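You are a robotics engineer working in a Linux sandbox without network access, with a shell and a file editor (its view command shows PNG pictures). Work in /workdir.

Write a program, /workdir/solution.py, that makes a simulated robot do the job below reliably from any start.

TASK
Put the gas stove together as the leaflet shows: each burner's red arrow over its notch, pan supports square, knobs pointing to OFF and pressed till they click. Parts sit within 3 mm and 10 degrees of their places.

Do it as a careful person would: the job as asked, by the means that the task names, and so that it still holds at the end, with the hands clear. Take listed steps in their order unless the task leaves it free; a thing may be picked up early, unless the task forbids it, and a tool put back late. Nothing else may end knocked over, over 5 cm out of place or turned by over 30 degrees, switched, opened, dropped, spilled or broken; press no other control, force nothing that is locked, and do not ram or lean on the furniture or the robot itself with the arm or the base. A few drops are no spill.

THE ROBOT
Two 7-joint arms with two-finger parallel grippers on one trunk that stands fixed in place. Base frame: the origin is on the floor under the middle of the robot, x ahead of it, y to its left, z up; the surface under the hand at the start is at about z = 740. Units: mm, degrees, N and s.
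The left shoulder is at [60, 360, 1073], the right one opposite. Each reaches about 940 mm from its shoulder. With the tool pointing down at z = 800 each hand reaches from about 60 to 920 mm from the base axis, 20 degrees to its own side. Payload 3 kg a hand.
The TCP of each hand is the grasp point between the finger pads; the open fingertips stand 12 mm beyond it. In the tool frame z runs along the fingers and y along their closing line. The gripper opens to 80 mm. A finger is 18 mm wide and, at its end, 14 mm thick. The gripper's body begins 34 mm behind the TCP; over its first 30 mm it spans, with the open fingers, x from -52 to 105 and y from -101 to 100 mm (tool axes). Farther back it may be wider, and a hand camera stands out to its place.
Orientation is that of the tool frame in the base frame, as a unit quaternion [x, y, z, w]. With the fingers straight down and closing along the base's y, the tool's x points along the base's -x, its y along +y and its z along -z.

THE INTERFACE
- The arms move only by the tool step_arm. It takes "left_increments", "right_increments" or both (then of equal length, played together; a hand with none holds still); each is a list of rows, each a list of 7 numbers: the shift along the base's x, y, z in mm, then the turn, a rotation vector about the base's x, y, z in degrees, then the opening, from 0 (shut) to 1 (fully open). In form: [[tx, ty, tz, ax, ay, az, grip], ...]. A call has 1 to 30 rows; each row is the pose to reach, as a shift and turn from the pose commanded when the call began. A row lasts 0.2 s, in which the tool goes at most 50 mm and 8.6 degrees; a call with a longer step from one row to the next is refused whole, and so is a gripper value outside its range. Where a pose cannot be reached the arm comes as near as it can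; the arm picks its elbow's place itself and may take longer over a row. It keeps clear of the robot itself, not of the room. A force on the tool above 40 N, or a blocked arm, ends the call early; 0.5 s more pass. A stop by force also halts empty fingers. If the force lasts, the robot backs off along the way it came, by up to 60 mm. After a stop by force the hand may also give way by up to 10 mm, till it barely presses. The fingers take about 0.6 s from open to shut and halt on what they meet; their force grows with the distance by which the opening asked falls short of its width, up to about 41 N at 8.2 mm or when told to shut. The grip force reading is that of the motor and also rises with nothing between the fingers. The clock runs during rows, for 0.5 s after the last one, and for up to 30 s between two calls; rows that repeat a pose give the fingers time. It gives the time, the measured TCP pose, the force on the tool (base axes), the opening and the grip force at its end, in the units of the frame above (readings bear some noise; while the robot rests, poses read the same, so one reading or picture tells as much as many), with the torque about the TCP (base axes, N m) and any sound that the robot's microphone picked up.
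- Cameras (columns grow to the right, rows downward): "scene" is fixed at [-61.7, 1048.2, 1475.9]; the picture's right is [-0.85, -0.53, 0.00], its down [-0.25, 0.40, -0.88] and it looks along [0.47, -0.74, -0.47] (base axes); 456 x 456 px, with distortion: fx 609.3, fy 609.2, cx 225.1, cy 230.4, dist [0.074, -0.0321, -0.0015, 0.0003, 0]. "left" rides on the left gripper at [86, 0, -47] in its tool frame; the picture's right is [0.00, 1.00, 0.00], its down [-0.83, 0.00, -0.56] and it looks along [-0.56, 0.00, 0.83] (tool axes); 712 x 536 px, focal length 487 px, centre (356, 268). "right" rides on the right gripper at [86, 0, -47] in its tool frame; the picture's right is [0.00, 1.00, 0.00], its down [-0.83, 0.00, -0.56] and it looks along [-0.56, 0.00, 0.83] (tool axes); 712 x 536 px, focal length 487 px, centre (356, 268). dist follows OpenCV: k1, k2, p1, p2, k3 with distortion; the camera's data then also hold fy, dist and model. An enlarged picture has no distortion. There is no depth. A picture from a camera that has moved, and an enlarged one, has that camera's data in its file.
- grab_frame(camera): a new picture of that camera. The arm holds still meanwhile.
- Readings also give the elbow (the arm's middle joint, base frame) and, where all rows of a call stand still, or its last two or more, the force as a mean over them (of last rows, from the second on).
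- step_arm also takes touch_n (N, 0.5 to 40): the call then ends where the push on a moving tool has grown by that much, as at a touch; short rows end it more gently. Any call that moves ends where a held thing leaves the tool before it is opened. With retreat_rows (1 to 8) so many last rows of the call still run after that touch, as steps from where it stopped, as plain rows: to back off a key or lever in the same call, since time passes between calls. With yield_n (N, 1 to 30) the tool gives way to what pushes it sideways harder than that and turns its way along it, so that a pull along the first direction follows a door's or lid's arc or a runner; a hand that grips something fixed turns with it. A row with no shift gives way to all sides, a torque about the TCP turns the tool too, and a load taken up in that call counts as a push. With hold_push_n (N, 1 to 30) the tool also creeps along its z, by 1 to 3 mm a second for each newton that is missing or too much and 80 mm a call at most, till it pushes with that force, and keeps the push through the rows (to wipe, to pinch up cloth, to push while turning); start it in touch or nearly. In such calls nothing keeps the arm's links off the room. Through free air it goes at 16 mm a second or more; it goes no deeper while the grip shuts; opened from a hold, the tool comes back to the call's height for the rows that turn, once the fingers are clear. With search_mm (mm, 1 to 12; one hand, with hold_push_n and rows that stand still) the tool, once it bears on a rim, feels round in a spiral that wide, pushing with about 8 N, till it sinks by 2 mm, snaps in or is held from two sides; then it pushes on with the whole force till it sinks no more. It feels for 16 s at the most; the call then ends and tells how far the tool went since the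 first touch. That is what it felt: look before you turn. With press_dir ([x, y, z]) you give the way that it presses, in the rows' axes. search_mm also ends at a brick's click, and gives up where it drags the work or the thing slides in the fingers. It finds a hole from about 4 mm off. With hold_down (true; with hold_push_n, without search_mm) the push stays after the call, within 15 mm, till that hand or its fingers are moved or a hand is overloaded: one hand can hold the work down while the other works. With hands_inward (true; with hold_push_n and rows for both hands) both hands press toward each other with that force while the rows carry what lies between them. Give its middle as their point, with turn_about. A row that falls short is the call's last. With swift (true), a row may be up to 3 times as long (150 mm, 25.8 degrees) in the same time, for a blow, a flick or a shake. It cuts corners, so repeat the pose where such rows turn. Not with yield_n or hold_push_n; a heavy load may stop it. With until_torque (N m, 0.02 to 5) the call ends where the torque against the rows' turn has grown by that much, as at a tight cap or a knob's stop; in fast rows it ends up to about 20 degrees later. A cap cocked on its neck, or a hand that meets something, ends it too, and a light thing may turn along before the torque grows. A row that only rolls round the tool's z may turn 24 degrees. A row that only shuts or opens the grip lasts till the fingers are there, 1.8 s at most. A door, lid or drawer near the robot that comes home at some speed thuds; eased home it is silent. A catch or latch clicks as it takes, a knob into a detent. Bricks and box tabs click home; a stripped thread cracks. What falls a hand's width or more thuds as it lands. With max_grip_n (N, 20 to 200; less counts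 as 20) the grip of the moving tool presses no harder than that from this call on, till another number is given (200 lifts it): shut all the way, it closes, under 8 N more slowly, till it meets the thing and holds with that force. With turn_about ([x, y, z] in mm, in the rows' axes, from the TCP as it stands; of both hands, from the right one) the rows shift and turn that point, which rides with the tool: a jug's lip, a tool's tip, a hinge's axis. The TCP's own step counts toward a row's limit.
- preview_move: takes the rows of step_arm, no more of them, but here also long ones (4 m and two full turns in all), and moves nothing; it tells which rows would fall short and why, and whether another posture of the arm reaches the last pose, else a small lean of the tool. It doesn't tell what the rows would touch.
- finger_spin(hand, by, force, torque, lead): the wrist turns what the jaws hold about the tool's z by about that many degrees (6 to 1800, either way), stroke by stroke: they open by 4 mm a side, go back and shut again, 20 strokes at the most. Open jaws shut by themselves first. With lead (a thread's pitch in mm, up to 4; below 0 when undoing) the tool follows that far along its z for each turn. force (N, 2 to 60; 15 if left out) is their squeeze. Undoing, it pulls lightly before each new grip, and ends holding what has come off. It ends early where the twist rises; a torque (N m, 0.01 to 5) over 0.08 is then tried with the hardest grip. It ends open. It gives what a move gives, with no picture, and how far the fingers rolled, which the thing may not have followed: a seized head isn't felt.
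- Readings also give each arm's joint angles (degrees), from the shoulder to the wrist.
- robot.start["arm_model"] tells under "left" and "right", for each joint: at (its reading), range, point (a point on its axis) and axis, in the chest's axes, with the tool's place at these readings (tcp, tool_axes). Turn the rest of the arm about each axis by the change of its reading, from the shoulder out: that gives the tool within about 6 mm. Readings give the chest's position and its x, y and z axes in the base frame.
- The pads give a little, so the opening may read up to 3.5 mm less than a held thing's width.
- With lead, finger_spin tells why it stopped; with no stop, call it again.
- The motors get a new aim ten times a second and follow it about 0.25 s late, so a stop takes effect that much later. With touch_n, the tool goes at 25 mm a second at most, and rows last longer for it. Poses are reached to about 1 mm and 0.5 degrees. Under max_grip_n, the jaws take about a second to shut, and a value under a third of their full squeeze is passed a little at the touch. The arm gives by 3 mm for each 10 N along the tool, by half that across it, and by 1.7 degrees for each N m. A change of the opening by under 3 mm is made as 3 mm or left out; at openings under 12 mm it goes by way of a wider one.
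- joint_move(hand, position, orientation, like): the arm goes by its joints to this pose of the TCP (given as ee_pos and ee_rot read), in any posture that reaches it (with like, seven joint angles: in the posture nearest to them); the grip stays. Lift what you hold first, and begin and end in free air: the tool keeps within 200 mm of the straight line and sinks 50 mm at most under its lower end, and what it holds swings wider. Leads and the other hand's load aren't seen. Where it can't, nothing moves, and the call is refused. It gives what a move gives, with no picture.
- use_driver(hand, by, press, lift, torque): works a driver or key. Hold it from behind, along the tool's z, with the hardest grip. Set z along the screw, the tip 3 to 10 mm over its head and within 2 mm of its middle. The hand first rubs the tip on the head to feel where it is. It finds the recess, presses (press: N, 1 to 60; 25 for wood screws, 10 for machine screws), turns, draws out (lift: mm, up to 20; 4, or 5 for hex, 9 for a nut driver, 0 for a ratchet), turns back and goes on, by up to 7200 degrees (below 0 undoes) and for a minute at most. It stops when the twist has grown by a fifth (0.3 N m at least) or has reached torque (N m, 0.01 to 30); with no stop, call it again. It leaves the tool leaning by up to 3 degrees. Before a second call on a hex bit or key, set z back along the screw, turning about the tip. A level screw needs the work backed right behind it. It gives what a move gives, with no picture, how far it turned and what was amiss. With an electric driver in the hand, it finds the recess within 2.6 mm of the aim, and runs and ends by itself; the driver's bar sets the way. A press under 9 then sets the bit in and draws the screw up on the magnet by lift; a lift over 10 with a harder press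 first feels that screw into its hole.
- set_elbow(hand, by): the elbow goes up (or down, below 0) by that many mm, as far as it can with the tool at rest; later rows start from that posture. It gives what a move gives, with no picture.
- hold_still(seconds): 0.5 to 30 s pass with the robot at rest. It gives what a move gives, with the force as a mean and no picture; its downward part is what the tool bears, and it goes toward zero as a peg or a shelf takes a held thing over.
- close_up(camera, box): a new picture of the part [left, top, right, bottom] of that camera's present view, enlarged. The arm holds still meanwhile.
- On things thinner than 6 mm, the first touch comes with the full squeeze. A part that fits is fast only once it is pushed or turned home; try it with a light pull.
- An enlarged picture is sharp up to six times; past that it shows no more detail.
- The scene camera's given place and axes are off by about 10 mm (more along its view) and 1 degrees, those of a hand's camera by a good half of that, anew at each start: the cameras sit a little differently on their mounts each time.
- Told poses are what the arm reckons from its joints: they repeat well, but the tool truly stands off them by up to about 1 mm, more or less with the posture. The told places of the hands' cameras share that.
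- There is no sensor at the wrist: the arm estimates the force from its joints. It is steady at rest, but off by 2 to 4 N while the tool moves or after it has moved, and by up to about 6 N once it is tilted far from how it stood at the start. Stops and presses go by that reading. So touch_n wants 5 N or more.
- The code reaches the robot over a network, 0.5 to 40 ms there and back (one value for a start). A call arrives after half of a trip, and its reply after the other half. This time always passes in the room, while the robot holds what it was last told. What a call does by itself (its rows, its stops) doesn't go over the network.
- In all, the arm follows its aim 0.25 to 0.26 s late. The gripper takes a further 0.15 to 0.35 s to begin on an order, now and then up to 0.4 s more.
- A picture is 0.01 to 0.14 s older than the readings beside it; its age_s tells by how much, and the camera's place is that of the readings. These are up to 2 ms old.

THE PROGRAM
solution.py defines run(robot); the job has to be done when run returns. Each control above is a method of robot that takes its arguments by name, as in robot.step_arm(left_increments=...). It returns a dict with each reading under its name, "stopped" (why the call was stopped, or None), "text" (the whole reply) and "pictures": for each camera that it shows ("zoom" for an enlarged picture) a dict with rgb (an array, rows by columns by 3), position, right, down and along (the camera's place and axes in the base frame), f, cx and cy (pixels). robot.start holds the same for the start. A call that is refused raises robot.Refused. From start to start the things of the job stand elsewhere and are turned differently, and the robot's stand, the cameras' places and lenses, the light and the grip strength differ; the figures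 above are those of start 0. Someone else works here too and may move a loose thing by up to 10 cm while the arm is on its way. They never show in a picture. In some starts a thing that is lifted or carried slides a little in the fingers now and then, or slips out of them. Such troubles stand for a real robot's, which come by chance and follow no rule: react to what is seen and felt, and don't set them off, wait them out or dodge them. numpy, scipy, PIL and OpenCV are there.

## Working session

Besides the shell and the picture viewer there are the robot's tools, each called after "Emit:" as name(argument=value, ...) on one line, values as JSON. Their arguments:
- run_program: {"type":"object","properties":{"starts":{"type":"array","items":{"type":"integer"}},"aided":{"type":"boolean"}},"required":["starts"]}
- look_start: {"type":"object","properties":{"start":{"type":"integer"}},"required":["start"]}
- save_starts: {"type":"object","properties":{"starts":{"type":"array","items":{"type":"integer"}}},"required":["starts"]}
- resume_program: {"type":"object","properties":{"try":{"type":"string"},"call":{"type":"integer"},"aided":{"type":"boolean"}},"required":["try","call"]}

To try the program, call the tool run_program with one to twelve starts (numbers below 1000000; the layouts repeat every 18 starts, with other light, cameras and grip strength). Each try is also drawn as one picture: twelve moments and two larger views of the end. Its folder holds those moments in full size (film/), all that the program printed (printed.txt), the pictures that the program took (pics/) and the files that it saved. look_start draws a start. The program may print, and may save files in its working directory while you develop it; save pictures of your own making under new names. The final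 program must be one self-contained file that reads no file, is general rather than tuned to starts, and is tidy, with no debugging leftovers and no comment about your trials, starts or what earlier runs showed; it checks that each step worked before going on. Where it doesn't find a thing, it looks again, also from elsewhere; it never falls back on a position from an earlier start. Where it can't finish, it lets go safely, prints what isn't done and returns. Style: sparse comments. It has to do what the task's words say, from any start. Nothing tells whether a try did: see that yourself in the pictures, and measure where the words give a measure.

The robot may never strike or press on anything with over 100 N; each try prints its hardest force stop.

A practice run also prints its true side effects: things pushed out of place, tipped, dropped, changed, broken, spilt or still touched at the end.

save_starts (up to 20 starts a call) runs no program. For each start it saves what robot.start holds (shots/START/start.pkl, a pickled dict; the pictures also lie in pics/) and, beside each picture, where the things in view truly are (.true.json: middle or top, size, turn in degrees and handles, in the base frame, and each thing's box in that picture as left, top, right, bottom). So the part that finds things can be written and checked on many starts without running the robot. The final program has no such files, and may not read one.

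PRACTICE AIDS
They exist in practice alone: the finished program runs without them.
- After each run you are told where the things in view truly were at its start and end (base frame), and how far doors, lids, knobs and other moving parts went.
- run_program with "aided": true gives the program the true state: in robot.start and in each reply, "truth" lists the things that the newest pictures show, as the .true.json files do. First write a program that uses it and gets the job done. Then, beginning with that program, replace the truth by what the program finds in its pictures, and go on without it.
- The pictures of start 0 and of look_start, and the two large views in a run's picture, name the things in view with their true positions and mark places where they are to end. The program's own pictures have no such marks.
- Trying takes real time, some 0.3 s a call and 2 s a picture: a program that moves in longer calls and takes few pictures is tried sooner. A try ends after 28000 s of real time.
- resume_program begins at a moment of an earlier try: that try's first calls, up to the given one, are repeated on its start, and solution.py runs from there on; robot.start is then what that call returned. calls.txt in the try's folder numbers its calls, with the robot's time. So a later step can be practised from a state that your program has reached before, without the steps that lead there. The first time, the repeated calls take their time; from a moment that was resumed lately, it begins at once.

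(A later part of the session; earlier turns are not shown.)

```bash
cd /workdir && ls && wc -l src/* && cat dev/build.sh && cat src/1_geom.py src/2_shapes.py src/3_vision.py
```

```text
dev
old
pics
runs
shots
solution.py
src
start0
   78 src/1_geom.py
  150 src/2_shapes.py
  257 src/3_vision.py
  163 src/4_arm.py
   85 src/5_room.py
  188 src/6_workplace.py
  303 src/7_job.py
 1224 total
#!/bin/bash
cd /workdir
cat src/[1-9]_*.py > solution.py
if [ "$1" != final ]; then cat dev/trace.py dev/hook.py >> solution.py; fi
python3 -c "import ast;ast.parse(open('solution.py').read())" && wc -l solution.py
"""Puts the gas stove together: drip rings, burners, pan supports, knobs."""
from collections import namedtuple
from contextlib import contextmanager, suppress
from itertools import product

import cv2
import numpy as np
from scipy.ndimage import grey_opening, maximum_filter
from scipy.optimize import least_squares
from scipy.spatial.transform import Rotation

# ---------------------------------------------------------------- poses (4 x 4; mm, degrees)

UP = np.array([0.0, 0.0, 1.0])
FLIP = np.diag([-1.0, 1.0, -1.0, 1.0])
inv = np.linalg.inv
norm = np.linalg.norm


def frame(at=(0, 0, 0), yaw=0.0, pitch=0.0, roll=0.0):
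    pose = np.eye(4)
    pose[:3, :3] = Rotation.from_euler("ZYX", [yaw, pitch, roll], degrees=True).as_matrix()
    pose[:3, 3] = at
    return pose


def tool(at, yaw=0.0, pitch=0.0, roll=0.0):
    """A tool pose with the fingers down; below 0, pitch points them away from the camera."""
    return frame(at, yaw, pitch, roll) @ FLIP


def twist(six):
    pose = np.eye(4)
    pose[:3, :3] = Rotation.from_rotvec(six[3:], degrees=True).as_matrix()
    pose[:3, 3] = six[:3]
    return pose


def shifted(pose, by):
    pose = pose.copy()
    pose[..., :3, 3] += by
    return pose


def carry(pose, points):
    return np.asarray(points, float) @ pose[:3, :3].T + pose[:3, 3]


def heading(pose):
    return np.degrees(np.arctan2(pose[1, 0], pose[0, 0]))


def lean(pose):
    return np.degrees(np.arccos(np.clip(pose[2, 2], -1, 1)))


def turn_between(start, end):
    return Rotation.from_matrix(end[:3, :3] @ start[:3, :3].T).as_rotvec(degrees=True)


def apart(a, b):
    return norm(a[:2, 3] - b[:2, 3])


def wrap(angle, period=360.0):
    return (angle + period / 2) % period - period / 2


def unit(v):
    v = np.asarray(v, float)
    return v / np.maximum(norm(v, axis=-1, keepdims=True), 1e-9)


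def radial(degrees):
    a = np.radians(degrees)
    return np.stack([np.cos(a), np.sin(a), np.zeros_like(a)], -1)


# ---------------------------------------------------------------- shapes of the things

# The stove's frame lies on the glass midway between the spindles, x to the back.
GLASS_HEIGHT = 68.0
GLASS_FRONT, GLASS_BACK, GLASS_HALF_WIDTH = -37.0, 243.0, 250.0
SOCKET_X, SOCKET_Y, SOCKET_HEIGHT = 128.0, 128.0, 20.0
SPINDLE_Y, SPINDLE_HEIGHT = 33.0, 15.5
DOTS = np.array([[0, 59, 0], [0, -7, 0], [-26, 33, 0], [-26, -33, 0], [25, 33, 0], [25, -33, 0]], float)
DOT_IS_ORANGE = np.array([True, True, True, True, False, False])
ROUND, KEYED, FINE = 0, 1, 2


def over_glass(x, y):
    return (x > GLASS_FRONT) & (x < GLASS_BACK) & (abs(y) < GLASS_HALF_WIDTH)


class Section:
    """A polygon in (radius, height) that tells which points lie inside it."""

    def __init__(self, corners):
        self.mask = np.zeros((240, 360), np.uint8)
        cv2.fillPoly(self.mask, [np.round(np.array(corners) * 4).astype(np.int32) + 2], 1)
        self.mask = cv2.erode(self.mask, np.ones((3, 3), np.uint8)) > 0

    def holds(self, r, z):
        return self.mask[np.clip(z * 4 + 2.5, 0, 239).astype(int), np.clip(r * 4 + 2.5, 0, 359).astype(int)]


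class Shape:
    """The edges of a thing as short samples, in a frame at the middle of its foot."""

    def __init__(self, name, profile, period):
        self.name, self.period = name, period
        self.profile = np.array(profile, float)
        self.radius, self.height = self.profile.max(0)
        self.section, self.prong = Section(profile), None
        self.rows, self.circles = [], []
        self.probes, self.tone = np.zeros((0, 3)), None

    def add(self, points, along, faces, brighter, span, group, outline=False):
        columns = [points, along, faces[0], faces[1], brighter, [span, group, outline]]
        self.rows.append(np.hstack([np.broadcast_to(c, points.shape) for c in columns]))
        self.table = np.vstack(self.rows)

    def revolve(self, corners, outline=False):
        """Adds the circles that these corners of the anticlockwise profile sweep."""
        for i in corners:
            before, corner, after = self.profile[[i - 1, i, (i + 1) % len(self.profile)]]
            count = int(np.clip(corner[0] * 1.6, 40, 100))
            out = radial((np.arange(count) + 0.5) * 360 / count)
            faces = [unit(out * side[1] - UP * side[0]) for side in (corner - before, after - corner)]
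            self.add(out * corner[0] + UP * corner[1], np.cross(UP, out), faces, (faces[0] + faces[1]) * outline,
                     2 * np.pi * corner[0] / count, ROUND, outline)

    def line(self, start, end, faces, brighter, spacing, outline=False):
        length = norm(end - start)
        count = max(1, int(length / spacing))
        points = start + np.outer((np.arange(count) + 0.5) / count, end - start)
        self.add(points, unit(end - start), faces, brighter, length / count, KEYED, outline)

    def paint(self, corners, bright):
        """Adds an anticlockwise polygon that is painted on the top."""
        corners = np.array([[x, y, self.height] for x, y in corners])
        for start, end in zip(corners, np.roll(corners, -1, 0)):
            self.line(start, end, (UP, UP), np.cross(end - start, UP) * (-1 if bright else 1), 1.2)

    def solid(self, points):
        x, y, z = np.abs(points[..., 0]), np.abs(points[..., 1]), points[..., 2]
        inside = self.section.holds(np.hypot(x, y), z)
        if self.prong:
            inside |= (np.minimum(x, y) < 1.7) & self.prong.holds(np.maximum(x, y), z)
        return inside

    def hull(self):
        out = radial(np.arange(0, 360, 20.0))
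        return np.vstack([out * self.radius + UP * z for z in (0, self.height)] + [out * self.radius / 2])


def redness(rgb):
    return (rgb[..., 0] - rgb[..., 1]) / (rgb[..., 0] + rgb[..., 1] + 10)


def brightness(rgb):
    return np.log(rgb.mean(-1) + 10)


def make_ring():
    shape = Shape("drip ring", [(30.5, 0), (73.5, 0), (80.2, 10.5), (80.2, 11.8), (77, 12), (71.1, 3.4), (30.5, 3)], 0)
    shape.revolve([3, 4, 5, 6])
    shape.circles = [(80.2, 12), (77, 12), (71.2, 3.5), (30.6, 3.5)]
    return shape


def make_burner(name, outer, top, bore, spigot):
    shape = Shape(name, [(bore, 0), (spigot - 2, 0), (spigot, 2), (spigot, 13.4), (outer, 13.4), (outer, 22),
                         (top, 28), (bore + 2, 28), (bore, 26)], 360)
    shape.revolve([4, 5, 6, 7])
    shape.circles = [(outer, 22), (top, 28), (bore + 2, 28)]
    shape.paint([(top - 0.9, 0), (top - 11.3, 4.7), (top - 11.3, -4.7)], bright=False)
    holes = np.vstack([radial(np.arange(15, 350, 10.0)) * (top - 2.4),
                       radial((np.arange(1, 27) + 0.5) * 360 / 28) * (top - 6.9)]) + UP * 27.8
    for out in radial(np.arange(0, 360, 90.0)):
        shape.add(holes + out * 0.9, np.cross(UP, out), (UP, UP), out, 0.3, FINE)
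    shape.holes = holes
    shape.probes = np.array([[top - back, y, 28] for back, y in ((4, 0), (6, 0), (8, 0), (10, -2), (10, 2))], float)
    shape.tone = redness
    return shape


def make_support():
    shape = Shape("pan support", [(64.8, 0), (68.8, 0), (68.8, 8.8), (64.8, 8.8)], 90)
    shape.revolve([0, 1, 2, 3], outline=True)
    shape.circles = [(68.8, 8.8), (64.8, 8.8), (68.8, 0), (64.8, 0)]
    prong = np.array([(60.2, 8.8), (68.8, 8.8), (68.8, 36.7), (76, 42.5), (76, 50.7), (30, 50.7), (30, 45.7),
                      (56.5, 40.6), (60.2, 37)])
    for out in radial(np.arange(0, 360, 90.0)):
        corners = prong[:, :1] * out + prong[:, 1:] * UP
        for start, end in zip(corners[1:], np.roll(corners, -1, 0)[1:]):
            rim = unit(np.cross(np.cross(UP, out), end - start))
            for flank in (np.cross(UP, out), np.cross(out, UP)):
                shape.line(start + 2 * flank, end + 2 * flank, (rim, flank), rim + flank, 4, outline=True)
    shape.prong, shape.radius, shape.height = Section(prong), 76.0, 51.0
    shape.probes = np.vstack([radial(np.arange(0, 360, 90.0)) * r + UP * 48 for r in range(33, 76, 6)])
    shape.tone = lambda rgb: -brightness(rgb)
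    return shape


def make_knob():
    shape = Shape("knob", [(0, 0), (19.3, 0), (19.3, 5), (16, 5.2), (15.4, 23), (14.6, 24.1), (0, 24.1)], 360)
    shape.revolve([1, 2, 3, 4])
    shape.circles = [(15.5, 23), (19.4, 4.8)]
    shape.paint([(1.8, -1.6), (15.8, -1.6), (15.8, 1.6), (1.8, 1.6)], bright=True)
    shape.probes = np.array([[x, 0, 24] for x in (5, 7, 9, 11, 13)], float)
    shape.tone = brightness
    return shape


def make_socket(bore):
    shape = Shape("socket", [(bore, 0), (29.6, 0), (29.6, 18.2), (28.1, 20), (bore + 0.9, 20), (bore, 19)], 0)
    shape.revolve([2, 3, 4, 5])
    return shape


RING, SUPPORT, KNOB = make_ring(), make_support(), make_knob()
LARGE = make_burner("large burner", 40.8, 33.0, 13.0, 23.5)
SMALL = make_burner("small burner", 33.9, 26.0, 10.8, 19.4)
SPINDLE = Shape("spindle", [(0, 0), (3, 0), (3, SPINDLE_HEIGHT), (0, SPINDLE_HEIGHT)], 0)
SOCKETS = {1: make_socket(24.5), -1: make_socket(20.4)}


# ---------------------------------------------------------------- seeing

class View:
    """A picture of a hand's camera, with that camera's calibrated pose."""

    def __init__(self, picture, mount, tool_pose, opening, stove=None):
        u, _, v = np.linalg.svd(np.stack([picture["right"], picture["down"], picture["along"]], 1))
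        self.told = np.eye(4)
        self.told[:3, :3], self.told[:3, 3] = u @ v, picture["position"]
        self.pose = self.told @ twist(mount)
        self.f, self.middle = picture["f"], np.array([picture["cx"], picture["cy"]]) - 0.5
        self.tool, self.opening, self.stove = tool_pose, opening, stove
        self.rgb = picture["rgb"].astype(np.float32)
        self.soft = cv2.GaussianBlur(np.sqrt(self.rgb + 4), (0, 0), 0.8)
        self.grain = max(0.03, float(np.median(norm(self.soft[::3, 2::3] - self.soft[::3, :-2:3], axis=-1))) / 2)

    def project(self, points):
        local = (np.asarray(points, float) - self.pose[:3, 3]) @ self.pose[:3, :3]
        return local[..., :2] / np.maximum(local[..., 2:], 1) * self.f + self.middle

    def on_level(self, pixels, z):
        flat = (np.asarray(pixels, float) - self.middle) / self.f
        rays = np.concatenate([flat, np.ones_like(flat[..., :1])], -1) @ self.pose[:3, :3].T
        return self.pose[:3, 3] + rays * (z - self.pose[2, 3]) / np.minimum(rays[..., 2:], -1e-3)

    def inside(self, pixels):
        return ((pixels > 2) & (pixels < np.array(self.rgb.shape[1::-1]) - 3)).all(-1)

    @staticmethod
    def sample(image, pixels):
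        grid = pixels.reshape(len(pixels), -1, 2).astype(np.float32)
        values = cv2.remap(image, grid, None, cv2.INTER_LINEAR, borderMode=cv2.BORDER_REPLICATE)
        return values.reshape(pixels.shape[:-1] + image.shape[2:])

    def sees(self, points, bodies=()):
        """Which points are in the picture and hidden neither by the fingers, the stove nor these bodies."""
        eye = self.pose[:3, 3]
        seen = self.inside(self.project(points))
        local, lens = carry(inv(self.tool), points), carry(inv(self.tool), eye)
        for x in (10.0, 3.0, -4.0, -10.0):
            share = (lens[0] - x) / np.maximum(lens[0] - local[:, 0], 1e-3)
            _, y, z = (lens + (local - lens) * share[:, None]).T
            depth = np.abs(y) - self.opening / 2
            seen &= ~((share < 1) & (z < 14) & (depth > -1.5) & (depth < 16.5 + np.clip(-z - 8, 0, 12)))
        if self.stove is not None:
            local, lens = carry(inv(self.stove), points), carry(inv(self.stove), eye)
            x, y, _ = (local - (lens - local) * local[:, 2:] / (lens[2] - local[:, 2:])).T
            seen &= (local[:, 2] > -3) | ~over_glass(x, y)
        steps = np.concatenate([np.arange(1.2, 30, 1.2), np.arange(30, 120, 2.5)])
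        for shape, pose in bodies:
            local, lens = carry(inv(pose), points), carry(inv(pose), eye)
            seen &= ~shape.solid(local[:, None] + unit(lens - local)[:, None] * steps[:, None]).any(1)
        return seen

    def edges(self, shape, pose, groups, reach, pivot):
        """Candidate edges across each visible sample: their offsets (mm), weights, and rates per pose change."""
        table = shape.table[np.isin(shape.table[:, 16], groups)]
        to_eye = carry(inv(pose), self.pose[:3, 3]) - table[:, :3]
        first, second = ((table[:, k:k + 3] * to_eye).sum(1) > 0 for k in (6, 9))
        table = table[np.where(table[:, 17] > 0, first ^ second, first | second)]
        table = table[self.sees(carry(pose, table[:, :3]), [(shape, pose)])]
        if not len(table):
            return np.zeros((0, 5)), np.zeros((0, 5)), np.zeros((0, 6)), np.zeros(0)
        points = carry(pose, table[:, :3])
        pixels = self.project(points)
        rates = np.stack([self.project(points + axis * 0.1) - pixels for axis in pose[:3, :3].T], -1) * 10
        along = np.einsum("nij,nj->ni", rates, table[:, 3:6])
        across = unit(along[:, ::-1] * [1, -1])
        scale = self.f / ((points - self.pose[:3, 3]) @ self.pose[:3, 2])
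        push = np.einsum("ni,nij->nj", across, rates) / scale[:, None]
        jacobian = np.hstack([push, np.radians(np.cross(table[:, :3] - pivot, push))])

        half = int(np.clip(reach * np.median(scale), 3, 70)) + 5
        offsets = np.arange(-half, half + 1)
        lines = pixels[:, None] + across[:, None] * offsets[:, None]
        profile = sum(self.sample(self.soft, lines + (along * table[:, 15:16] * k)[:, None]) for k in (-0.33, 0, 0.33))
        slope = np.gradient(profile / 3, axis=1)
        polarity = np.sign((push * table[:, 12:15]).sum(1))[:, None]
        size = norm(slope, axis=-1) * (slope[..., 1] * polarity >= 0)
        sharp = size - grey_opening(size, size=(1, 11))
        left, mid, right = size[:, :-2], size[:, 1:-1], size[:, 2:]
        strength = np.where((mid > left) & (mid >= right) & self.inside(lines[:, 1:-1]), sharp[:, 1:-1], 0)
        place = offsets[1:-1] + np.clip((right - left) / np.maximum(2 * (2 * mid - left - right), 1e-6), -0.5, 0.5)
        best = np.argsort(-strength, 1)[:, :5]
        strength, place = np.take_along_axis(strength, best, 1), np.take_along_axis(place, best, 1)
        weight = strength ** 2 / (strength ** 2 + (2.5 * self.grain) ** 2)
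        weight *= 0.7 + 0.3 * strength / np.maximum(strength[:, :1], 1e-6)
        return place / scale[:, None], weight, jacobian, 1 / scale


def align(shape, views, pose, spread, groups, pivot):
    """One round of fitting within this spread (three shifts, three turns about the pivot, in the thing's axes)."""
    spread = np.asarray(spread, float)
    reach = norm(spread[:3]) + np.radians(spread[3:].max()) * (shape.radius + norm(pivot[:2])) + 0.5
    found = [view.edges(shape, pose, groups, reach, pivot) for view in views]
    place, weight, jacobian, pixel = (np.concatenate(column) for column in zip(*found))
    if len(place) < 20:
        return pose, 0.0
    jacobian = jacobian * spread
    finest = np.maximum(0.8 * pixel, 0.22)[:, None]

    def match(guesses, blur):
        misses = place - (guesses @ jacobian.T)[..., None]
        return misses, weight * np.exp(-0.5 * (misses / np.maximum(blur, finest)) ** 2)

    blur = min(reach / 7, 2.0)
    guesses = np.random.default_rng(0).normal(0, 0.5, (int(np.clip(reach ** 2 * 8, 1, 1200)), 6))
    guesses[0] = 0
    ranks = np.concatenate([match(part, blur)[1].max(2).mean(1) for part in np.array_split(guesses, 8)])
    guesses = guesses[np.argsort(-ranks)[:24]]
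    for blur in np.geomspace(max(blur, 0.4), 0.2, 10):
        misses, agree = match(guesses, blur)
        pull = agree / (agree.sum(2, keepdims=True) + 0.15) / np.maximum(blur, finest) ** 2
        normal = (jacobian.T * pull.sum(2)[:, None]) @ jacobian + 12 * np.eye(6)
        guesses = guesses + np.linalg.solve(normal, ((pull * misses).sum(2) @ jacobian - 12 * guesses)[..., None])[..., 0]
    scores = match(guesses, 0.35)[1].max(2).mean(1)
    best = np.argmax(scores - 0.01 * (guesses ** 2).sum(1))
    return pose @ frame(pivot) @ twist(guesses[best] * spread) @ frame(-pivot), float(scores[best])


def best_turn(shape, views, pose):
    """The pose turned about its axis to where its mark shows; and that mark's contrast."""
    turns = np.arange(-shape.period / 2, shape.period / 2)
    contrast = np.zeros(len(turns))

    def tones(view, probes, tone):
        spun = Rotation.from_euler("z", turns[:, None], degrees=True).as_matrix() @ probes.T
        points = carry(pose, spun.transpose(0, 2, 1))
        seen = view.sees(points.reshape(-1, 3)).reshape(len(turns), -1)
        values = tone(view.sample(view.rgb, view.project(points)))
        if not seen.any():
            return np.zeros(len(turns))
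        return ((values - np.median(values[seen])) * seen).sum(1) / np.maximum(seen.sum(1), len(probes) / 3)

    for view in views:
        contrast += tones(view, shape.probes, shape.tone) / len(views)
    contrast = np.convolve(np.pad(contrast, 3, "wrap"), np.ones(7) / 7, "valid")
    merit = contrast.copy()
    if shape in (LARGE, SMALL):
        merit += 0.3 * np.mean([tones(view, shape.holes, SUPPORT.tone) for view in views], 0)
    best = np.argmax(merit)
    return pose @ frame(yaw=turns[best]), float(contrast[best])


def fit(shape, views, pose, shift, rise, tilt, turn, pivot=(0, 0, 0)):
    """The thing's pose within these bounds of this one, and how much of its outline the pictures bear out (0 to 1)."""
    pivot = np.array(pivot, float)
    spread = np.array([shift, shift, rise, tilt, tilt, turn], float)
    starts = [pose]
    if turn > 15:
        spread[5] = 0
        rough, _ = align(shape, views, pose, spread, [ROUND], pivot)
        rough, _ = align(shape, views, rough, np.minimum(spread, 3.5), [ROUND], pivot)
        if shape.period:
            rough, spread[5] = best_turn(shape, views, rough)[0], 5
        starts = [rough, pose @ frame(yaw=heading(inv(pose) @ rough))]
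    pose, _ = max((align(shape, views, start, spread, [ROUND, KEYED], pivot) for start in starts), key=lambda found: found[1])
    pose, score = align(shape, views, pose, np.minimum(spread, [2.5, 2.5, 2.5, 3, 3, 5]), [ROUND, KEYED], pivot)
    for _ in range(2):
        pose, score = align(shape, views, pose, np.minimum(spread, 1.3), [ROUND, KEYED, FINE], pivot)
    return pose, score


def agreement(shape, views, pose, groups=(ROUND, KEYED)):
    return align(shape, views, pose, np.full(6, 0.2), groups, np.zeros(3))[1]


def mark_strength(shape, views, pose):
    """How clearly the prongs, the arrow or the stripe show."""
    if shape is SUPPORT:
        return agreement(shape, views, pose, [KEYED])
    return best_turn(shape, views, pose)[1] if shape.period else 1.0


def candidates(shape, view, level, count):
    """Places on this level where the picture shows the thing's circles, the likeliest first."""
    cell = 1.0 if shape.radius < 50 else 1.5
    height, width = view.rgb.shape[:2]
    corners = view.on_level([[0, 0], [width, 0], [0, height], [width, height]], level)[:, :2]
    low = np.maximum(corners.min(0), view.pose[:2, 3] - 620)
    high = np.minimum(corners.max(0), view.pose[:2, 3] + 620)
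    ground = np.stack(np.meshgrid(*(np.arange(a, b, cell) for a, b in zip(low, high)), indexing="ij"), -1)
    votes, cover, fields = 0, 0, {}
    for radius, z in shape.circles:
        if z not in fields:
            pixels = view.project(np.dstack([ground, np.full(ground.shape[:2], level + z)]))
            plan = cv2.GaussianBlur(view.sample(view.soft, pixels), (0, 0), 0.7)
            gx, gy = cv2.Sobel(plan, -1, 0, 1) / 8, cv2.Sobel(plan, -1, 1, 0) / 8
            seen = view.inside(pixels).astype(np.float32)
            damp = seen / ((gx ** 2 + gy ** 2).sum(2) + (3 * view.grain) ** 2)
            fields[z] = (gx ** 2 - gy ** 2).sum(2) * damp, 2 * (gx * gy).sum(2) * damp, seen
        dx, dy = (np.mgrid[-int(radius / cell) - 4:int(radius / cell) + 5, -int(radius / cell) - 4:int(radius / cell) + 5])
        band = np.exp(-0.5 * (np.hypot(dx, dy) - radius / cell) ** 2)
        band, angle = band / band.sum(), 2 * np.arctan2(dy, dx)
        votes = votes + sum(cv2.filter2D(field, -1, band * wave(angle), borderType=cv2.BORDER_CONSTANT)
                            for field, wave in zip(fields[z], (np.cos, np.sin)))
    votes = votes / len(shape.circles)
    peaks = np.argwhere((votes == maximum_filter(votes, int(shape.radius / cell))) & (votes > 0.15))
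    peaks = sorted(peaks, key=lambda peak: -votes[tuple(peak)])[:count]
    return [frame([*ground[tuple(peak)], level]) for peak in peaks]


def dot_blobs(view):
    """The middles of small, round, bright patches, and whether each is orange."""
    red, green, blue = np.moveaxis(view.rgb, 2, 0)
    pixels, orange = [], []
    for is_orange, channel in ((True, red - (green + blue) / 2), (False, view.rgb.min(2))):
        peak = cv2.morphologyEx(cv2.GaussianBlur(channel, (0, 0), 0.7), cv2.MORPH_TOPHAT, np.ones((35, 35), np.uint8))
        mask = (peak > 22) & (peak > 0.5 * cv2.dilate(peak, np.ones((9, 9), np.uint8)))
        _, labels, boxes, _ = cv2.connectedComponentsWithStats(mask.astype(np.uint8))
        for label, (x, y, w, h, area) in enumerate(boxes):
            if 12 < area < 900 and area > 0.62 * w * h and max(w, h) < 2.4 * min(w, h):
                rows, columns = np.nonzero(labels[y:y + h, x:x + w] == label)
                weights = peak[rows + y, columns + x] - 0.4 * peak[rows + y, columns + x].max()
                middle = np.average([columns + x, rows + y], axis=1, weights=np.maximum(weights, 0))
                if view.inside(middle - [w, h]) and view.inside(middle + [w, h]):
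                    pixels.append(middle)
                    orange.append(is_orange)
    return np.array(pixels).reshape(-1, 2), np.array(orange, bool)


def match_dots(view, level):
    """The stove's rough pose from the pattern of its dial dots, and each matched (dot, pixel)."""
    pixels, orange = dot_blobs(view)
    seen = view.on_level(pixels, level)[:, :2] @ [1, 1j]
    model = DOTS[:, :2] @ [1, 1j]
    best = None
    for i, j in ((0, 1), (2, 3), (0, 3), (1, 2)):
        for a in seen[orange]:
            for b in seen[orange]:
                spin = (b - a) / (model[j] - model[i])
                if abs(abs(spin) - 1) > 0.12:
                    continue
                misses = np.abs(a + (model - model[i])[:, None] * spin - seen) + 99 * (DOT_IS_ORANGE[:, None] != orange)
                hits = np.flatnonzero(misses.min(1) < 2.5)
                merit = len(hits) - misses.min(1)[hits].mean() / 3
                if len(hits) >= 5 and (best is None or merit > best[0]):
                    origin = a - model[i] * spin
                    best = (merit, frame([origin.real, origin.imag, level], np.angle(spin, deg=True)),
                            [(k, pixels[misses[k].argmin()]) for k in hits])
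    return best[1:] if best else None


def calibrate(sightings, stove, mount):
    """The camera's mounting error and the stove's pose that best explain all sightings of the dots."""
    def misses(x):
        dots = carry(frame(x[6:9], x[9]), DOTS)
        errors = [(x[:6] - mount) * np.array([0.02] * 3 + [0.2] * 3)]
        for view, pairs in sightings:
            view.pose = view.told @ twist(x[:6])
            errors += [(view.project(dots[k]) - pixel) * norm(dots[k] - view.pose[:3, 3]) / view.f for k, pixel in pairs]
        return np.concatenate(errors)

    result = least_squares(misses, np.r_[mount, stove[:3, 3], heading(stove)], loss="soft_l1", f_scale=0.3)
    return result.x[:6], frame(result.x[6:9], result.x[9]), float(np.sqrt(np.mean(result.fun[6:] ** 2)))
```

```bash
cd /workdir && cat src/4_arm.py src/5_room.py src/6_workplace.py
```

```text
# ---------------------------------------------------------------- the arms

LENS = np.array([86.0, 0.0, -47.0])
GAZE = unit([-0.56, 0.0, 0.83])
FAST, LADEN, SLOW, LIFT, GENTLE = (45.0, 7.0), (30.0, 5.0), (15.0, 2.0), (12.0, 4.0), (8.0, 2.0)


class Trouble(Exception):
    """A step did not go as planned."""


class Slip(Trouble):
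    """The held part is out of the fingers."""


class Stuck(Exception):
    """The job can't be taken any further."""


def eased(steps):
    """Shares of the way, row by row, for a move of so many full steps with a soft start and end."""
    rows = np.arange(int(np.ceil(steps)) + 2) + 0.5
    speeds = np.minimum(np.minimum(rows, rows[::-1]) / 2, 1)
    return np.cumsum(speeds) / speeds.sum()


def dot(a, b):
    return (a * b).sum(-1)


class Arm:
    def __init__(self, robot, side):
        self.robot, self.side, self.sign = robot, side, 1 if side == "left" else -1
        self.reading, self.asked = robot.start, 80.0
        self.shoulder = np.add(robot.start["chest position"], robot.start["arm_model"][side]["point"][0])
        self.rest = tool(self.shoulder + [400, self.sign * 230, 0], self.sign * 30)
        self.mount, self.stove, self.sockets = np.zeros(6), None, {}
        self.load, self.grip, self.clicked = None, None, False

    @property
    def pose(self):
        pose = frame(self.reading[self.side + "_ee_pos"])
        pose[:3, :3] = Rotation.from_quat(self.reading[self.side + "_ee_rot"]).as_matrix()
        return pose

    @property
    def opening(self):
        return self.reading[self.side + "_opening"]

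    @property
    def force(self):
        return self.reading[self.side + "_contact_force"]

    def bearing(self, points):
        out = points - self.shoulder
        return np.degrees(np.arctan2(out[..., 1], out[..., 0]))

    def wrist_turn(self, poses):
        """The tool's yaw at the middle of the wrist's range, and how far these poses are turned from that."""
        yaw = np.degrees(np.arctan2(-poses[..., 1, 0] - poses[..., 0, 1], poses[..., 1, 1] - poses[..., 0, 0]))
        middle = self.bearing(poses[..., :3, 3]) - 45 * self.sign
        return middle, wrap(yaw - middle)

    def strain(self, poses):
        """How awkward these tool poses are for the arm: 0 at ease, infinite out of reach."""
        axis = poses[..., :3, 2]
        hub = poses[..., :3, 3] - 207 * axis - self.shoulder
        outward = unit(hub - axis * dot(hub, axis)[..., None])
        wrist = hub - 88 * outward
        span = norm(wrist, axis=-1)
        dip = (np.arccos(np.clip((span ** 2 + 393 ** 2 - 327 ** 2) / (2 * 393 * span), -1, 1)) + np.radians(12)
               - np.arcsin(wrist[..., 2] / span))[..., None]
        forearm = unit(wrist * [1, 1, 0]) * np.cos(dip) - UP * np.sin(dip)
        bend = np.degrees(np.arctan2(dot(forearm, outward), dot(forearm, axis)))
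        turn = np.abs(self.wrist_turn(poses)[1])
        excess = np.maximum([(span - 660) / 28, (300 - span) / 25, (turn - 115) / 20], 0)
        return np.where(excess.max(0) < 2, (excess ** 2).sum(0) + np.clip((17 - bend) / 5, 0, 4) ** 2, np.inf)

    def path(self, start, goal, shares):
        """Poses on the straight way from start to goal, turning the way round that the wrist can."""
        yaws = [sum(self.wrist_turn(pose)) for pose in (start, goal)]
        tilts = [turn_between(np.eye(4), frame(yaw=-yaw) @ pose @ FLIP) for yaw, pose in zip(yaws, (start, goal))]
        first, last = (np.r_[pose[:3, 3], tilt, yaw] for pose, tilt, yaw in zip((start, goal), tilts, yaws))
        points = first + np.outer(shares, last - first)
        return np.array([frame(p[:3], p[6]) @ twist(np.r_[0, 0, 0, p[3:6]]) @ FLIP for p in points])

    def rows(self, origin, poses):
        return [[*map(float, pose[:3, 3] - origin[:3, 3]), *map(float, turn_between(origin, pose)), self.asked / 80]
                for pose in poses]

    def step(self, rows, **options):
        try:
            self.reading = self.robot.step_arm(**{self.side + "_increments": rows}, **options)
        except self.robot.Refused as refusal:
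            raise Trouble(f"the {self.side} arm refused: {refusal}") from refusal
        for line in self.reading["text"].splitlines():
            self.clicked |= line.startswith("heard") and ("snap" in line or "click" in line)
        if self.load and "left the tool" in (self.reading["stopped"] or ""):
            raise Slip(f"it slipped from the {self.side} hand")
        return self.reading["stopped"]

    def go(self, goal, pace, **options):
        """Goes straight to the goal; returns why it was stopped, if it was."""
        start = origin = self.pose
        turn = 4 * norm(turn_between(*self.path(start, goal, [0, 0.25])))
        steps = max(norm(goal[:3, 3] - start[:3, 3]) / pace[0], turn / pace[1], 0.1)
        legs = int(np.ceil(steps / 24))
        for leg in range(legs):
            poses = self.path(start, goal, (leg + eased(steps / legs)) / legs)
            stopped = self.step(self.rows(origin, poses), **options)
            if stopped:
                return stopped
            origin = poses[-1]
        return None

    def miss(self, goal):
        return norm(goal[:3, 3] - self.pose[:3, 3]) + norm(turn_between(self.pose, goal))

    def move(self, goal, pace=FAST, within=8):
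        for _ in range(2):
            stopped = self.go(goal, pace)
            if stopped:
                raise Trouble(f"the {self.side} arm {stopped}")
            if self.miss(goal) < within:
                return
        raise Trouble(f"the {self.side} arm fell short")

    def settle(self, goal, point=(0, 0, 0)):
        """Moves to the goal and trims the pose until this point of the tool is over its place."""
        for _ in range(4):
            self.move(goal, GENTLE)
            if norm((carry(goal, point) - carry(self.pose, point))[:2]) < 0.6 and self.miss(goal) < 2:
                return

    def feel(self, goal, force=7.0, step=2.5):
        """Moves slowly until it touches; returns how far short of the goal's height it stays."""
        stopped = self.go(goal, (step, 1.0), touch_n=force)
        if stopped and "as was asked" not in stopped:
            raise Trouble(f"the {self.side} arm {stopped}")
        return self.pose[2, 3] - goal[2, 3]

    def jaws(self, opening):
        if opening != self.asked:
            self.asked = float(opening)
            self.step(self.rows(self.pose, [self.pose]))

    def reaches(self, goals):
        poses, start = [], self.pose
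        for goal in goals:
            poses += list(self.path(start, goal, [0.25, 0.5, 0.75, 1] if norm(turn_between(start, goal)) > 10 else [1]))
            start = goal
        try:
            reply = self.robot.preview_move(**{self.side + "_increments": self.rows(self.pose, poses)})
        except self.robot.Refused:
            return True
        return "fall short" not in reply["text"]

    def look(self):
        self.reading = self.robot.hold_still(seconds=0.5)
        picture = self.robot.grab_frame(camera=self.side)["pictures"][self.side]
        return View(picture, self.mount, self.pose, self.opening, self.stove)


# ---------------------------------------------------------------- room for the hand

def outline(x0, x1, y0, y1, z):
    corners = np.array([[x0, y0, z], [x1, y0, z], [x1, y1, z], [x0, y1, z]], float)
    return np.vstack([np.linspace(a, b, int(norm(b - a) / 9) + 1, endpoint=False)
                      for a, b in zip(corners, np.roll(corners, -1, 0))])


def hand_points(opening):
    """Points round the fingers (but for their last 5 mm), the body, the camera and the wrist, in the tool frame."""
    finger = np.vstack([outline(-9, 9, 0, 14, 7), outline(-10, 10, 0, 17, -10), outline(-11, 11, 0, 26, -26)])
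    finger[:, 1] += opening / 2
    wrist = [radial(np.arange(0, 360, 20.0)) * r + UP * z for r, z in ((52, -105), (65, -160), (75, -230))]
    return np.vstack([finger, finger * [1, -1, 1], outline(-21, 21, -101, 101, -34), outline(-28, 28, -103, 103, -55),
                      outline(-52, -28, -18, 18, -45), outline(55, 105, -18, 18, -45), *wrist])


def beyond(*sides):
    """The signed distance from a convex body, given that from each of its sides."""
    sides = np.stack(sides)
    return norm(np.maximum(sides, 0), axis=0) + np.minimum(sides.max(0), 0)


def clearance(stove, bodies, poses, points):
    """For each tool pose, the least distance of these points from table, stove, leaflet and the bodies."""
    world = points @ np.swapaxes(poses[..., :3, :3], -1, -2) + poses[..., None, :3, 3]
    x, y, z = np.moveaxis(carry(inv(stove), world), -1, 0)
    gap = np.minimum(z + GLASS_HEIGHT, beyond(np.maximum(GLASS_FRONT - x, x - GLASS_BACK), abs(y) - GLASS_HALF_WIDTH, z))
    gap = np.minimum(gap, beyond(GLASS_BACK + 45 + 0.3 * z - x, abs(y) - GLASS_HALF_WIDTH - 25, z - 205))
    for shape, pose in bodies:
        x, y, z = np.moveaxis(carry(inv(pose), world), -1, 0)
        gap = np.minimum(gap, beyond(np.hypot(x, y) - shape.radius, np.maximum(z - shape.height, -z)))
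    return gap.min(-1)


def crowding(gap):
    return np.where(gap > 3, (np.maximum(16 - gap, 0) / 7) ** 2, np.inf)


class Handling:
    """How a kind of part is taken and set down; grasps are tool poses in the part's frame."""

    def __init__(self, grasps, costs, opening, widths, release, seat, entry, play=(2.5, 3, 8, 6), drop=0, turns=(0,),
                 holds=None):
        self.grasps, self.costs = np.array(grasps), np.array(costs, float)
        self.holds = self.grasps if holds is None else np.array(holds)
        self.opening, self.widths, self.release = opening, widths, release
        self.seat, self.entry, self.play, self.drop = seat, entry, play, drop
        self.turns = np.array([frame(yaw=turn) for turn in turns])


def ring_handling():
    """Pinched by its slanting rim, a ring hangs level from a hand that is rolled by the rim's slant."""
    ways = [(yaw, side) for yaw in range(0, 360, 15) for side in (1, -1)]
    return Handling([frame(yaw=yaw) @ tool([0, side * 75.5, 16.2]) for yaw, side in ways], np.zeros(len(ways)),
                    opening=24, widths=(0.7, 10), release=11, seat=frame(), entry=20, drop=7, turns=range(0, 360, 15),
                    holds=[frame(yaw=yaw) @ tool([0, side * 80.3, 15.1], roll=-35 * side) for yaw, side in ways])


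def round_handling(offsets, heights, pitches, **rest):
    ways = list(product(range(0, 360, 10), offsets, heights, pitches))
    return Handling([frame(yaw=yaw) @ tool([0, offset, z], pitch=pitch) for yaw, offset, z, pitch in ways],
                    [(4 if pitch < 0 else 2) * (pitch / max(pitches)) ** 2 + (z - heights[0]) / 2 for _, _, z, pitch in ways], **rest)


def support_handling():
    ways = [(yaw, pitch) for yaw in range(0, 360, 90) for pitch in range(-42, 10, 6)]
    return Handling([frame(yaw=yaw) @ tool([-45, 0, 48], pitch=pitch) for yaw, pitch in ways],
                    [((pitch + 12) / 20) ** 2 for _, pitch in ways], opening=28, widths=(1.5, 7), release=22,
                    seat=frame([0, 0, 3.2]), entry=6, turns=range(0, 360, 90))


BURNER_SEAT = frame([0, 0, 8], yaw=180)
HANDLING = {
    RING: ring_handling(),
    LARGE: round_handling((-26.5, 26.5), (25.5, 28), (-8, 0, 8), opening=39, widths=(27, 34), release=36,
                          seat=BURNER_SEAT, entry=12),
    SMALL: round_handling((0,), (26, 28), range(-16, 25, 8), opening=80, widths=(63, 70), release=78,
                          seat=BURNER_SEAT, entry=12),
    SUPPORT: support_handling(),
    KNOB: round_handling((0,), (23, 27), range(-24, 25, 8), opening=50, widths=(27, 34), release=44,
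                         seat=frame([0, 0, 3]), entry=12.5, play=(1, 2.5, 3, 1)),
}


# ---------------------------------------------------------------- the workplace

STEPS = [(RING, 1), (RING, -1), (LARGE, 1), (SMALL, -1), (SUPPORT, 1), (SUPPORT, -1), (KNOB, 1), (KNOB, -1)]
TABLE_HEIGHT = 740.0
PROOF = {RING: (0.45, 0), SUPPORT: (0.38, 0.36), LARGE: (0.45, 0.12), SMALL: (0.45, 0.12), KNOB: (0.5, 0.7)}


class Thing:
    def __init__(self, shape, pose):
        self.shape, self.pose = shape, pose
        self.seated = self.clicked = self.rejected = False
        self.twists = 0


def visible(shape, view, pose):
    return view.sees(carry(pose, shape.hull())).mean() > 0.35


def recognise(shape, views, pose, shift, rise, tilt):
    """The pose of a part of this shape near this one, or None."""
    pose, score = fit(shape, views, pose, shift, rise, tilt, 180)
    least_score, least_mark = PROOF[shape]
    if score < least_score or not any(visible(shape, view, pose) for view in views):
        return None
    return pose if mark_strength(shape, views, pose) > least_mark else None


class Workplace:
    """What is known of the stove and the parts, and how the hands get about among them."""

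    def __init__(self, robot):
        self.arms = {1: Arm(robot, "left"), -1: Arm(robot, "right")}
        self.stove, self.things = None, []

    def bodies(self, apart_from=None):
        """The things that stand in the way, but for those round the middle of this pose."""
        bodies = [(thing.shape, thing.pose) for thing in self.things]
        bodies += [(SOCKETS[side], self.stove @ frame([SOCKET_X, side * SOCKET_Y, 0])) for side in (1, -1)]
        bodies += [(SPINDLE, self.stove @ frame([0, side * SPINDLE_Y, 0])) for side in (1, -1)]
        return [(shape, pose) for shape, pose in bodies if apart_from is None or apart(pose, apart_from) > 12]

    def gap(self, poses, points, apart_from=None):
        if self.stove is None:
            return np.full(len(poses), 99.0)
        return clearance(self.stove, self.bodies(apart_from), poses, points)

    def effort(self, arm, poses, opening, apart_from=None):
        cost = arm.strain(poses)
        within = np.isfinite(cost)
        if within.any():
            cost[within] += crowding(self.gap(poses[within], hand_points(opening), apart_from))
        return cost

    def make_way(self, arm):
        other = self.arms[-arm.sign]
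        if other.miss(other.rest) > 30:
            self.cross(other, other.rest, within=30)

    def travel(self, arm, goal):
        self.make_way(arm)
        self.cross(arm, goal)

    def cross(self, arm, goal, within=8):
        """Goes to the goal, rising no more than the things between demand."""
        start, points, pace, margin = arm.pose, hand_points(arm.opening), FAST, 25
        if arm.load:
            points, pace, margin = np.vstack([points, carry(arm.grip, arm.load.shape.hull())]), LADEN, 14
        for floor in np.arange(min(start[2, 3], goal[2, 3], 1150), 1200, 15):
            first, last = (shifted(pose, UP * max(floor - pose[2, 3], 0)) for pose in (start, goal))
            if self.gap(arm.path(first, last, np.linspace(0, 1, 40)), points).min() > margin:
                break
        for pose in (first, last, goal):
            if arm.miss(pose) > 4:
                arm.move(pose, pace, within)

    def look_at(self, arm, point, distance, turn=0.0, pitch=25.0):
        """A picture of the point from about this side and pitch."""
        ways = [(t, p, d) for t in range(-60, 61, 20) for p in range(-25, 36, 5) for d in (1, 1.3, 1.7)]
        poses = np.array([tool(point, arm.bearing(point) + turn + t, p) @ frame(-LENS - GAZE * distance * d)
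                          for t, p, d in ways])
        costs = self.effort(arm, poses, 110) + [(t / 30) ** 2 + ((p - pitch) / 15) ** 2 + 10 * (d - 1) for t, p, d in ways]
        self.make_way(arm)
        for i in np.argsort(costs)[:48:4]:
            if np.isfinite(costs[i]) and arm.reaches([poses[i]]):
                self.cross(arm, poses[i], within=30)
                return arm.look()
        raise Trouble(f"the {arm.side} camera can't be brought there")

    def find_stove(self, arm):
        level = TABLE_HEIGHT + GLASS_HEIGHT
        for pitch, x, y in product((15, -5), (600, 450, 720), (-150, 100, -400, 330)):
            with suppress(Trouble):
                found = match_dots(self.look_at(arm, np.array([x, y, level]), 380, pitch=pitch), level)
                if found:
                    self.stove = found[0]
                    return
        raise Trouble("the stove was not found")

    def calibrate(self, arm):
        """Finds the camera's mounting error, and the stove and its sockets as this arm reckons them."""
        sightings = []
        outlooks = [(0, 0, 320, 0, 20), (0, 0, 170, 55, 15), (0, 0, 170, -55, 15), (0, 0, 170, 0, -20),
                    (10, 0, 160, 0, 30), (0, -70, 220, 25, 5), (0, 70, 220, -25, 5), (40, 0, 240, 0, 0),
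                    (0, 0, 200, 80, 0), (0, 0, 200, -80, 0), (0, 0, 190, 30, -15), (0, 0, 190, -30, -15)]
        for x, y, distance, turn, pitch in outlooks:
            with suppress(Trouble):
                view = self.look_at(arm, carry(self.stove, [x, y, 0]), distance, turn, pitch)
                found = match_dots(view, self.stove[2, 3])
                if found:
                    sightings.append((view, found[1]))
            if len(sightings) >= 4:
                arm.mount, arm.stove, error = calibrate(sightings, self.stove, np.zeros(6))
                if len(sightings) >= 6 and error < 0.5:
                    break
        if arm.stove is None:
            raise Trouble(f"the {arm.side} camera could not make out the stove's dials")
        self.stove = arm.stove
        arm.sockets = {side: arm.stove @ frame([SOCKET_X, side * SOCKET_Y, 0]) for side in (1, -1)}
        for side in {1, arm.sign}:
            with suppress(Trouble):
                socket = arm.sockets[side]
                seen, score = fit(SOCKETS[side], [self.look_at(arm, socket[:3, 3], 170)], socket, 2.5, 0.3, 0.01, 0)
                if score > 0.45 and apart(seen, socket) < 3:
                    arm.sockets[side] = seen

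    def over_stove(self, pose):
        return over_glass(*carry(inv(self.stove), pose[:3, 3])[:2])

    def on_table(self, pose):
        return abs(self.stove[2, 3] - GLASS_HEIGHT - pose[2, 3]) < 3 and lean(pose) < 3

    def loose(self, shape):
        return [thing for thing in self.things if thing.shape is shape and not thing.seated]

    def missing(self):
        wanted = [shape for shape, _ in STEPS]
        return [shape for shape in HANDLING if sum(t.shape is shape for t in self.things) < wanted.count(shape)]

    def is_known(self, shape, pose):
        return any(thing.shape is shape and apart(thing.pose, pose) < shape.radius for thing in self.things)

    def upright_parts(self, view, shape, on_stove=False):
        """The poses of parts of this shape that the picture shows standing where none was known."""
        level = self.stove[2, 3] - (0 if on_stove else GLASS_HEIGHT)
        for guess in candidates(shape, view, level, 4):
            if self.over_stove(guess) == on_stove and not self.is_known(shape, guess):
                pose = recognise(shape, [view], guess @ frame(yaw=heading(self.stove)), 5, 1, 0.1)
                if pose is not None:
                    yield pose

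    def note(self, view, on_stove=False):
        for shape in self.missing():
            for pose in self.upright_parts(view, shape, on_stove):
                if shape in self.missing():
                    self.things.append(Thing(shape, pose))

    def review(self, view, target):
        """Brings up to date the loose parts that have been moved into this picture."""
        for shape in HANDLING:
            others = [thing for thing in self.loose(shape) if thing is not target]
            for pose in self.upright_parts(view, shape) if others else ():
                nearest = min(others, key=lambda thing: apart(thing.pose, pose))
                if apart(nearest.pose, pose) < 130:
                    nearest.pose = pose

    def forget(self, near, reach):
        self.things = [thing for thing in self.things if thing.seated or apart(thing.pose, near) > reach]

    def arm_for(self, point):
        return self.arms[1 if point[1] > self.stove[1, 3] else -1]

    def survey(self, shapes, near=None):
        """Looks over the table and the stove, first round this pose, until these parts are accounted for."""
        spots = [(-110, -150), (-30, -440), (230, -430), (-110, 150), (-30, 440), (230, 430)]
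        points = [carry(self.stove, [x, y, -GLASS_HEIGHT]) for x, y in spots]
        points += [carry(self.stove, [100, side * SOCKET_Y, 0]) for side in (1, -1)]
        if near is not None:
            points = [near[:3, 3]] + sorted(points, key=lambda point: norm(point - near[:3, 3]))
        for (distance, turn, pitch), point in product(((400, 0, 20), (300, 40, 30), (330, -40, 5)), points):
            if not set(shapes) & set(self.missing()):
                return
            with suppress(Trouble):
                view = self.look_at(self.arm_for(point), point, distance, turn, pitch)
                self.note(view)
                if self.over_stove(frame(point)):
                    self.note(view, on_stove=True)
```

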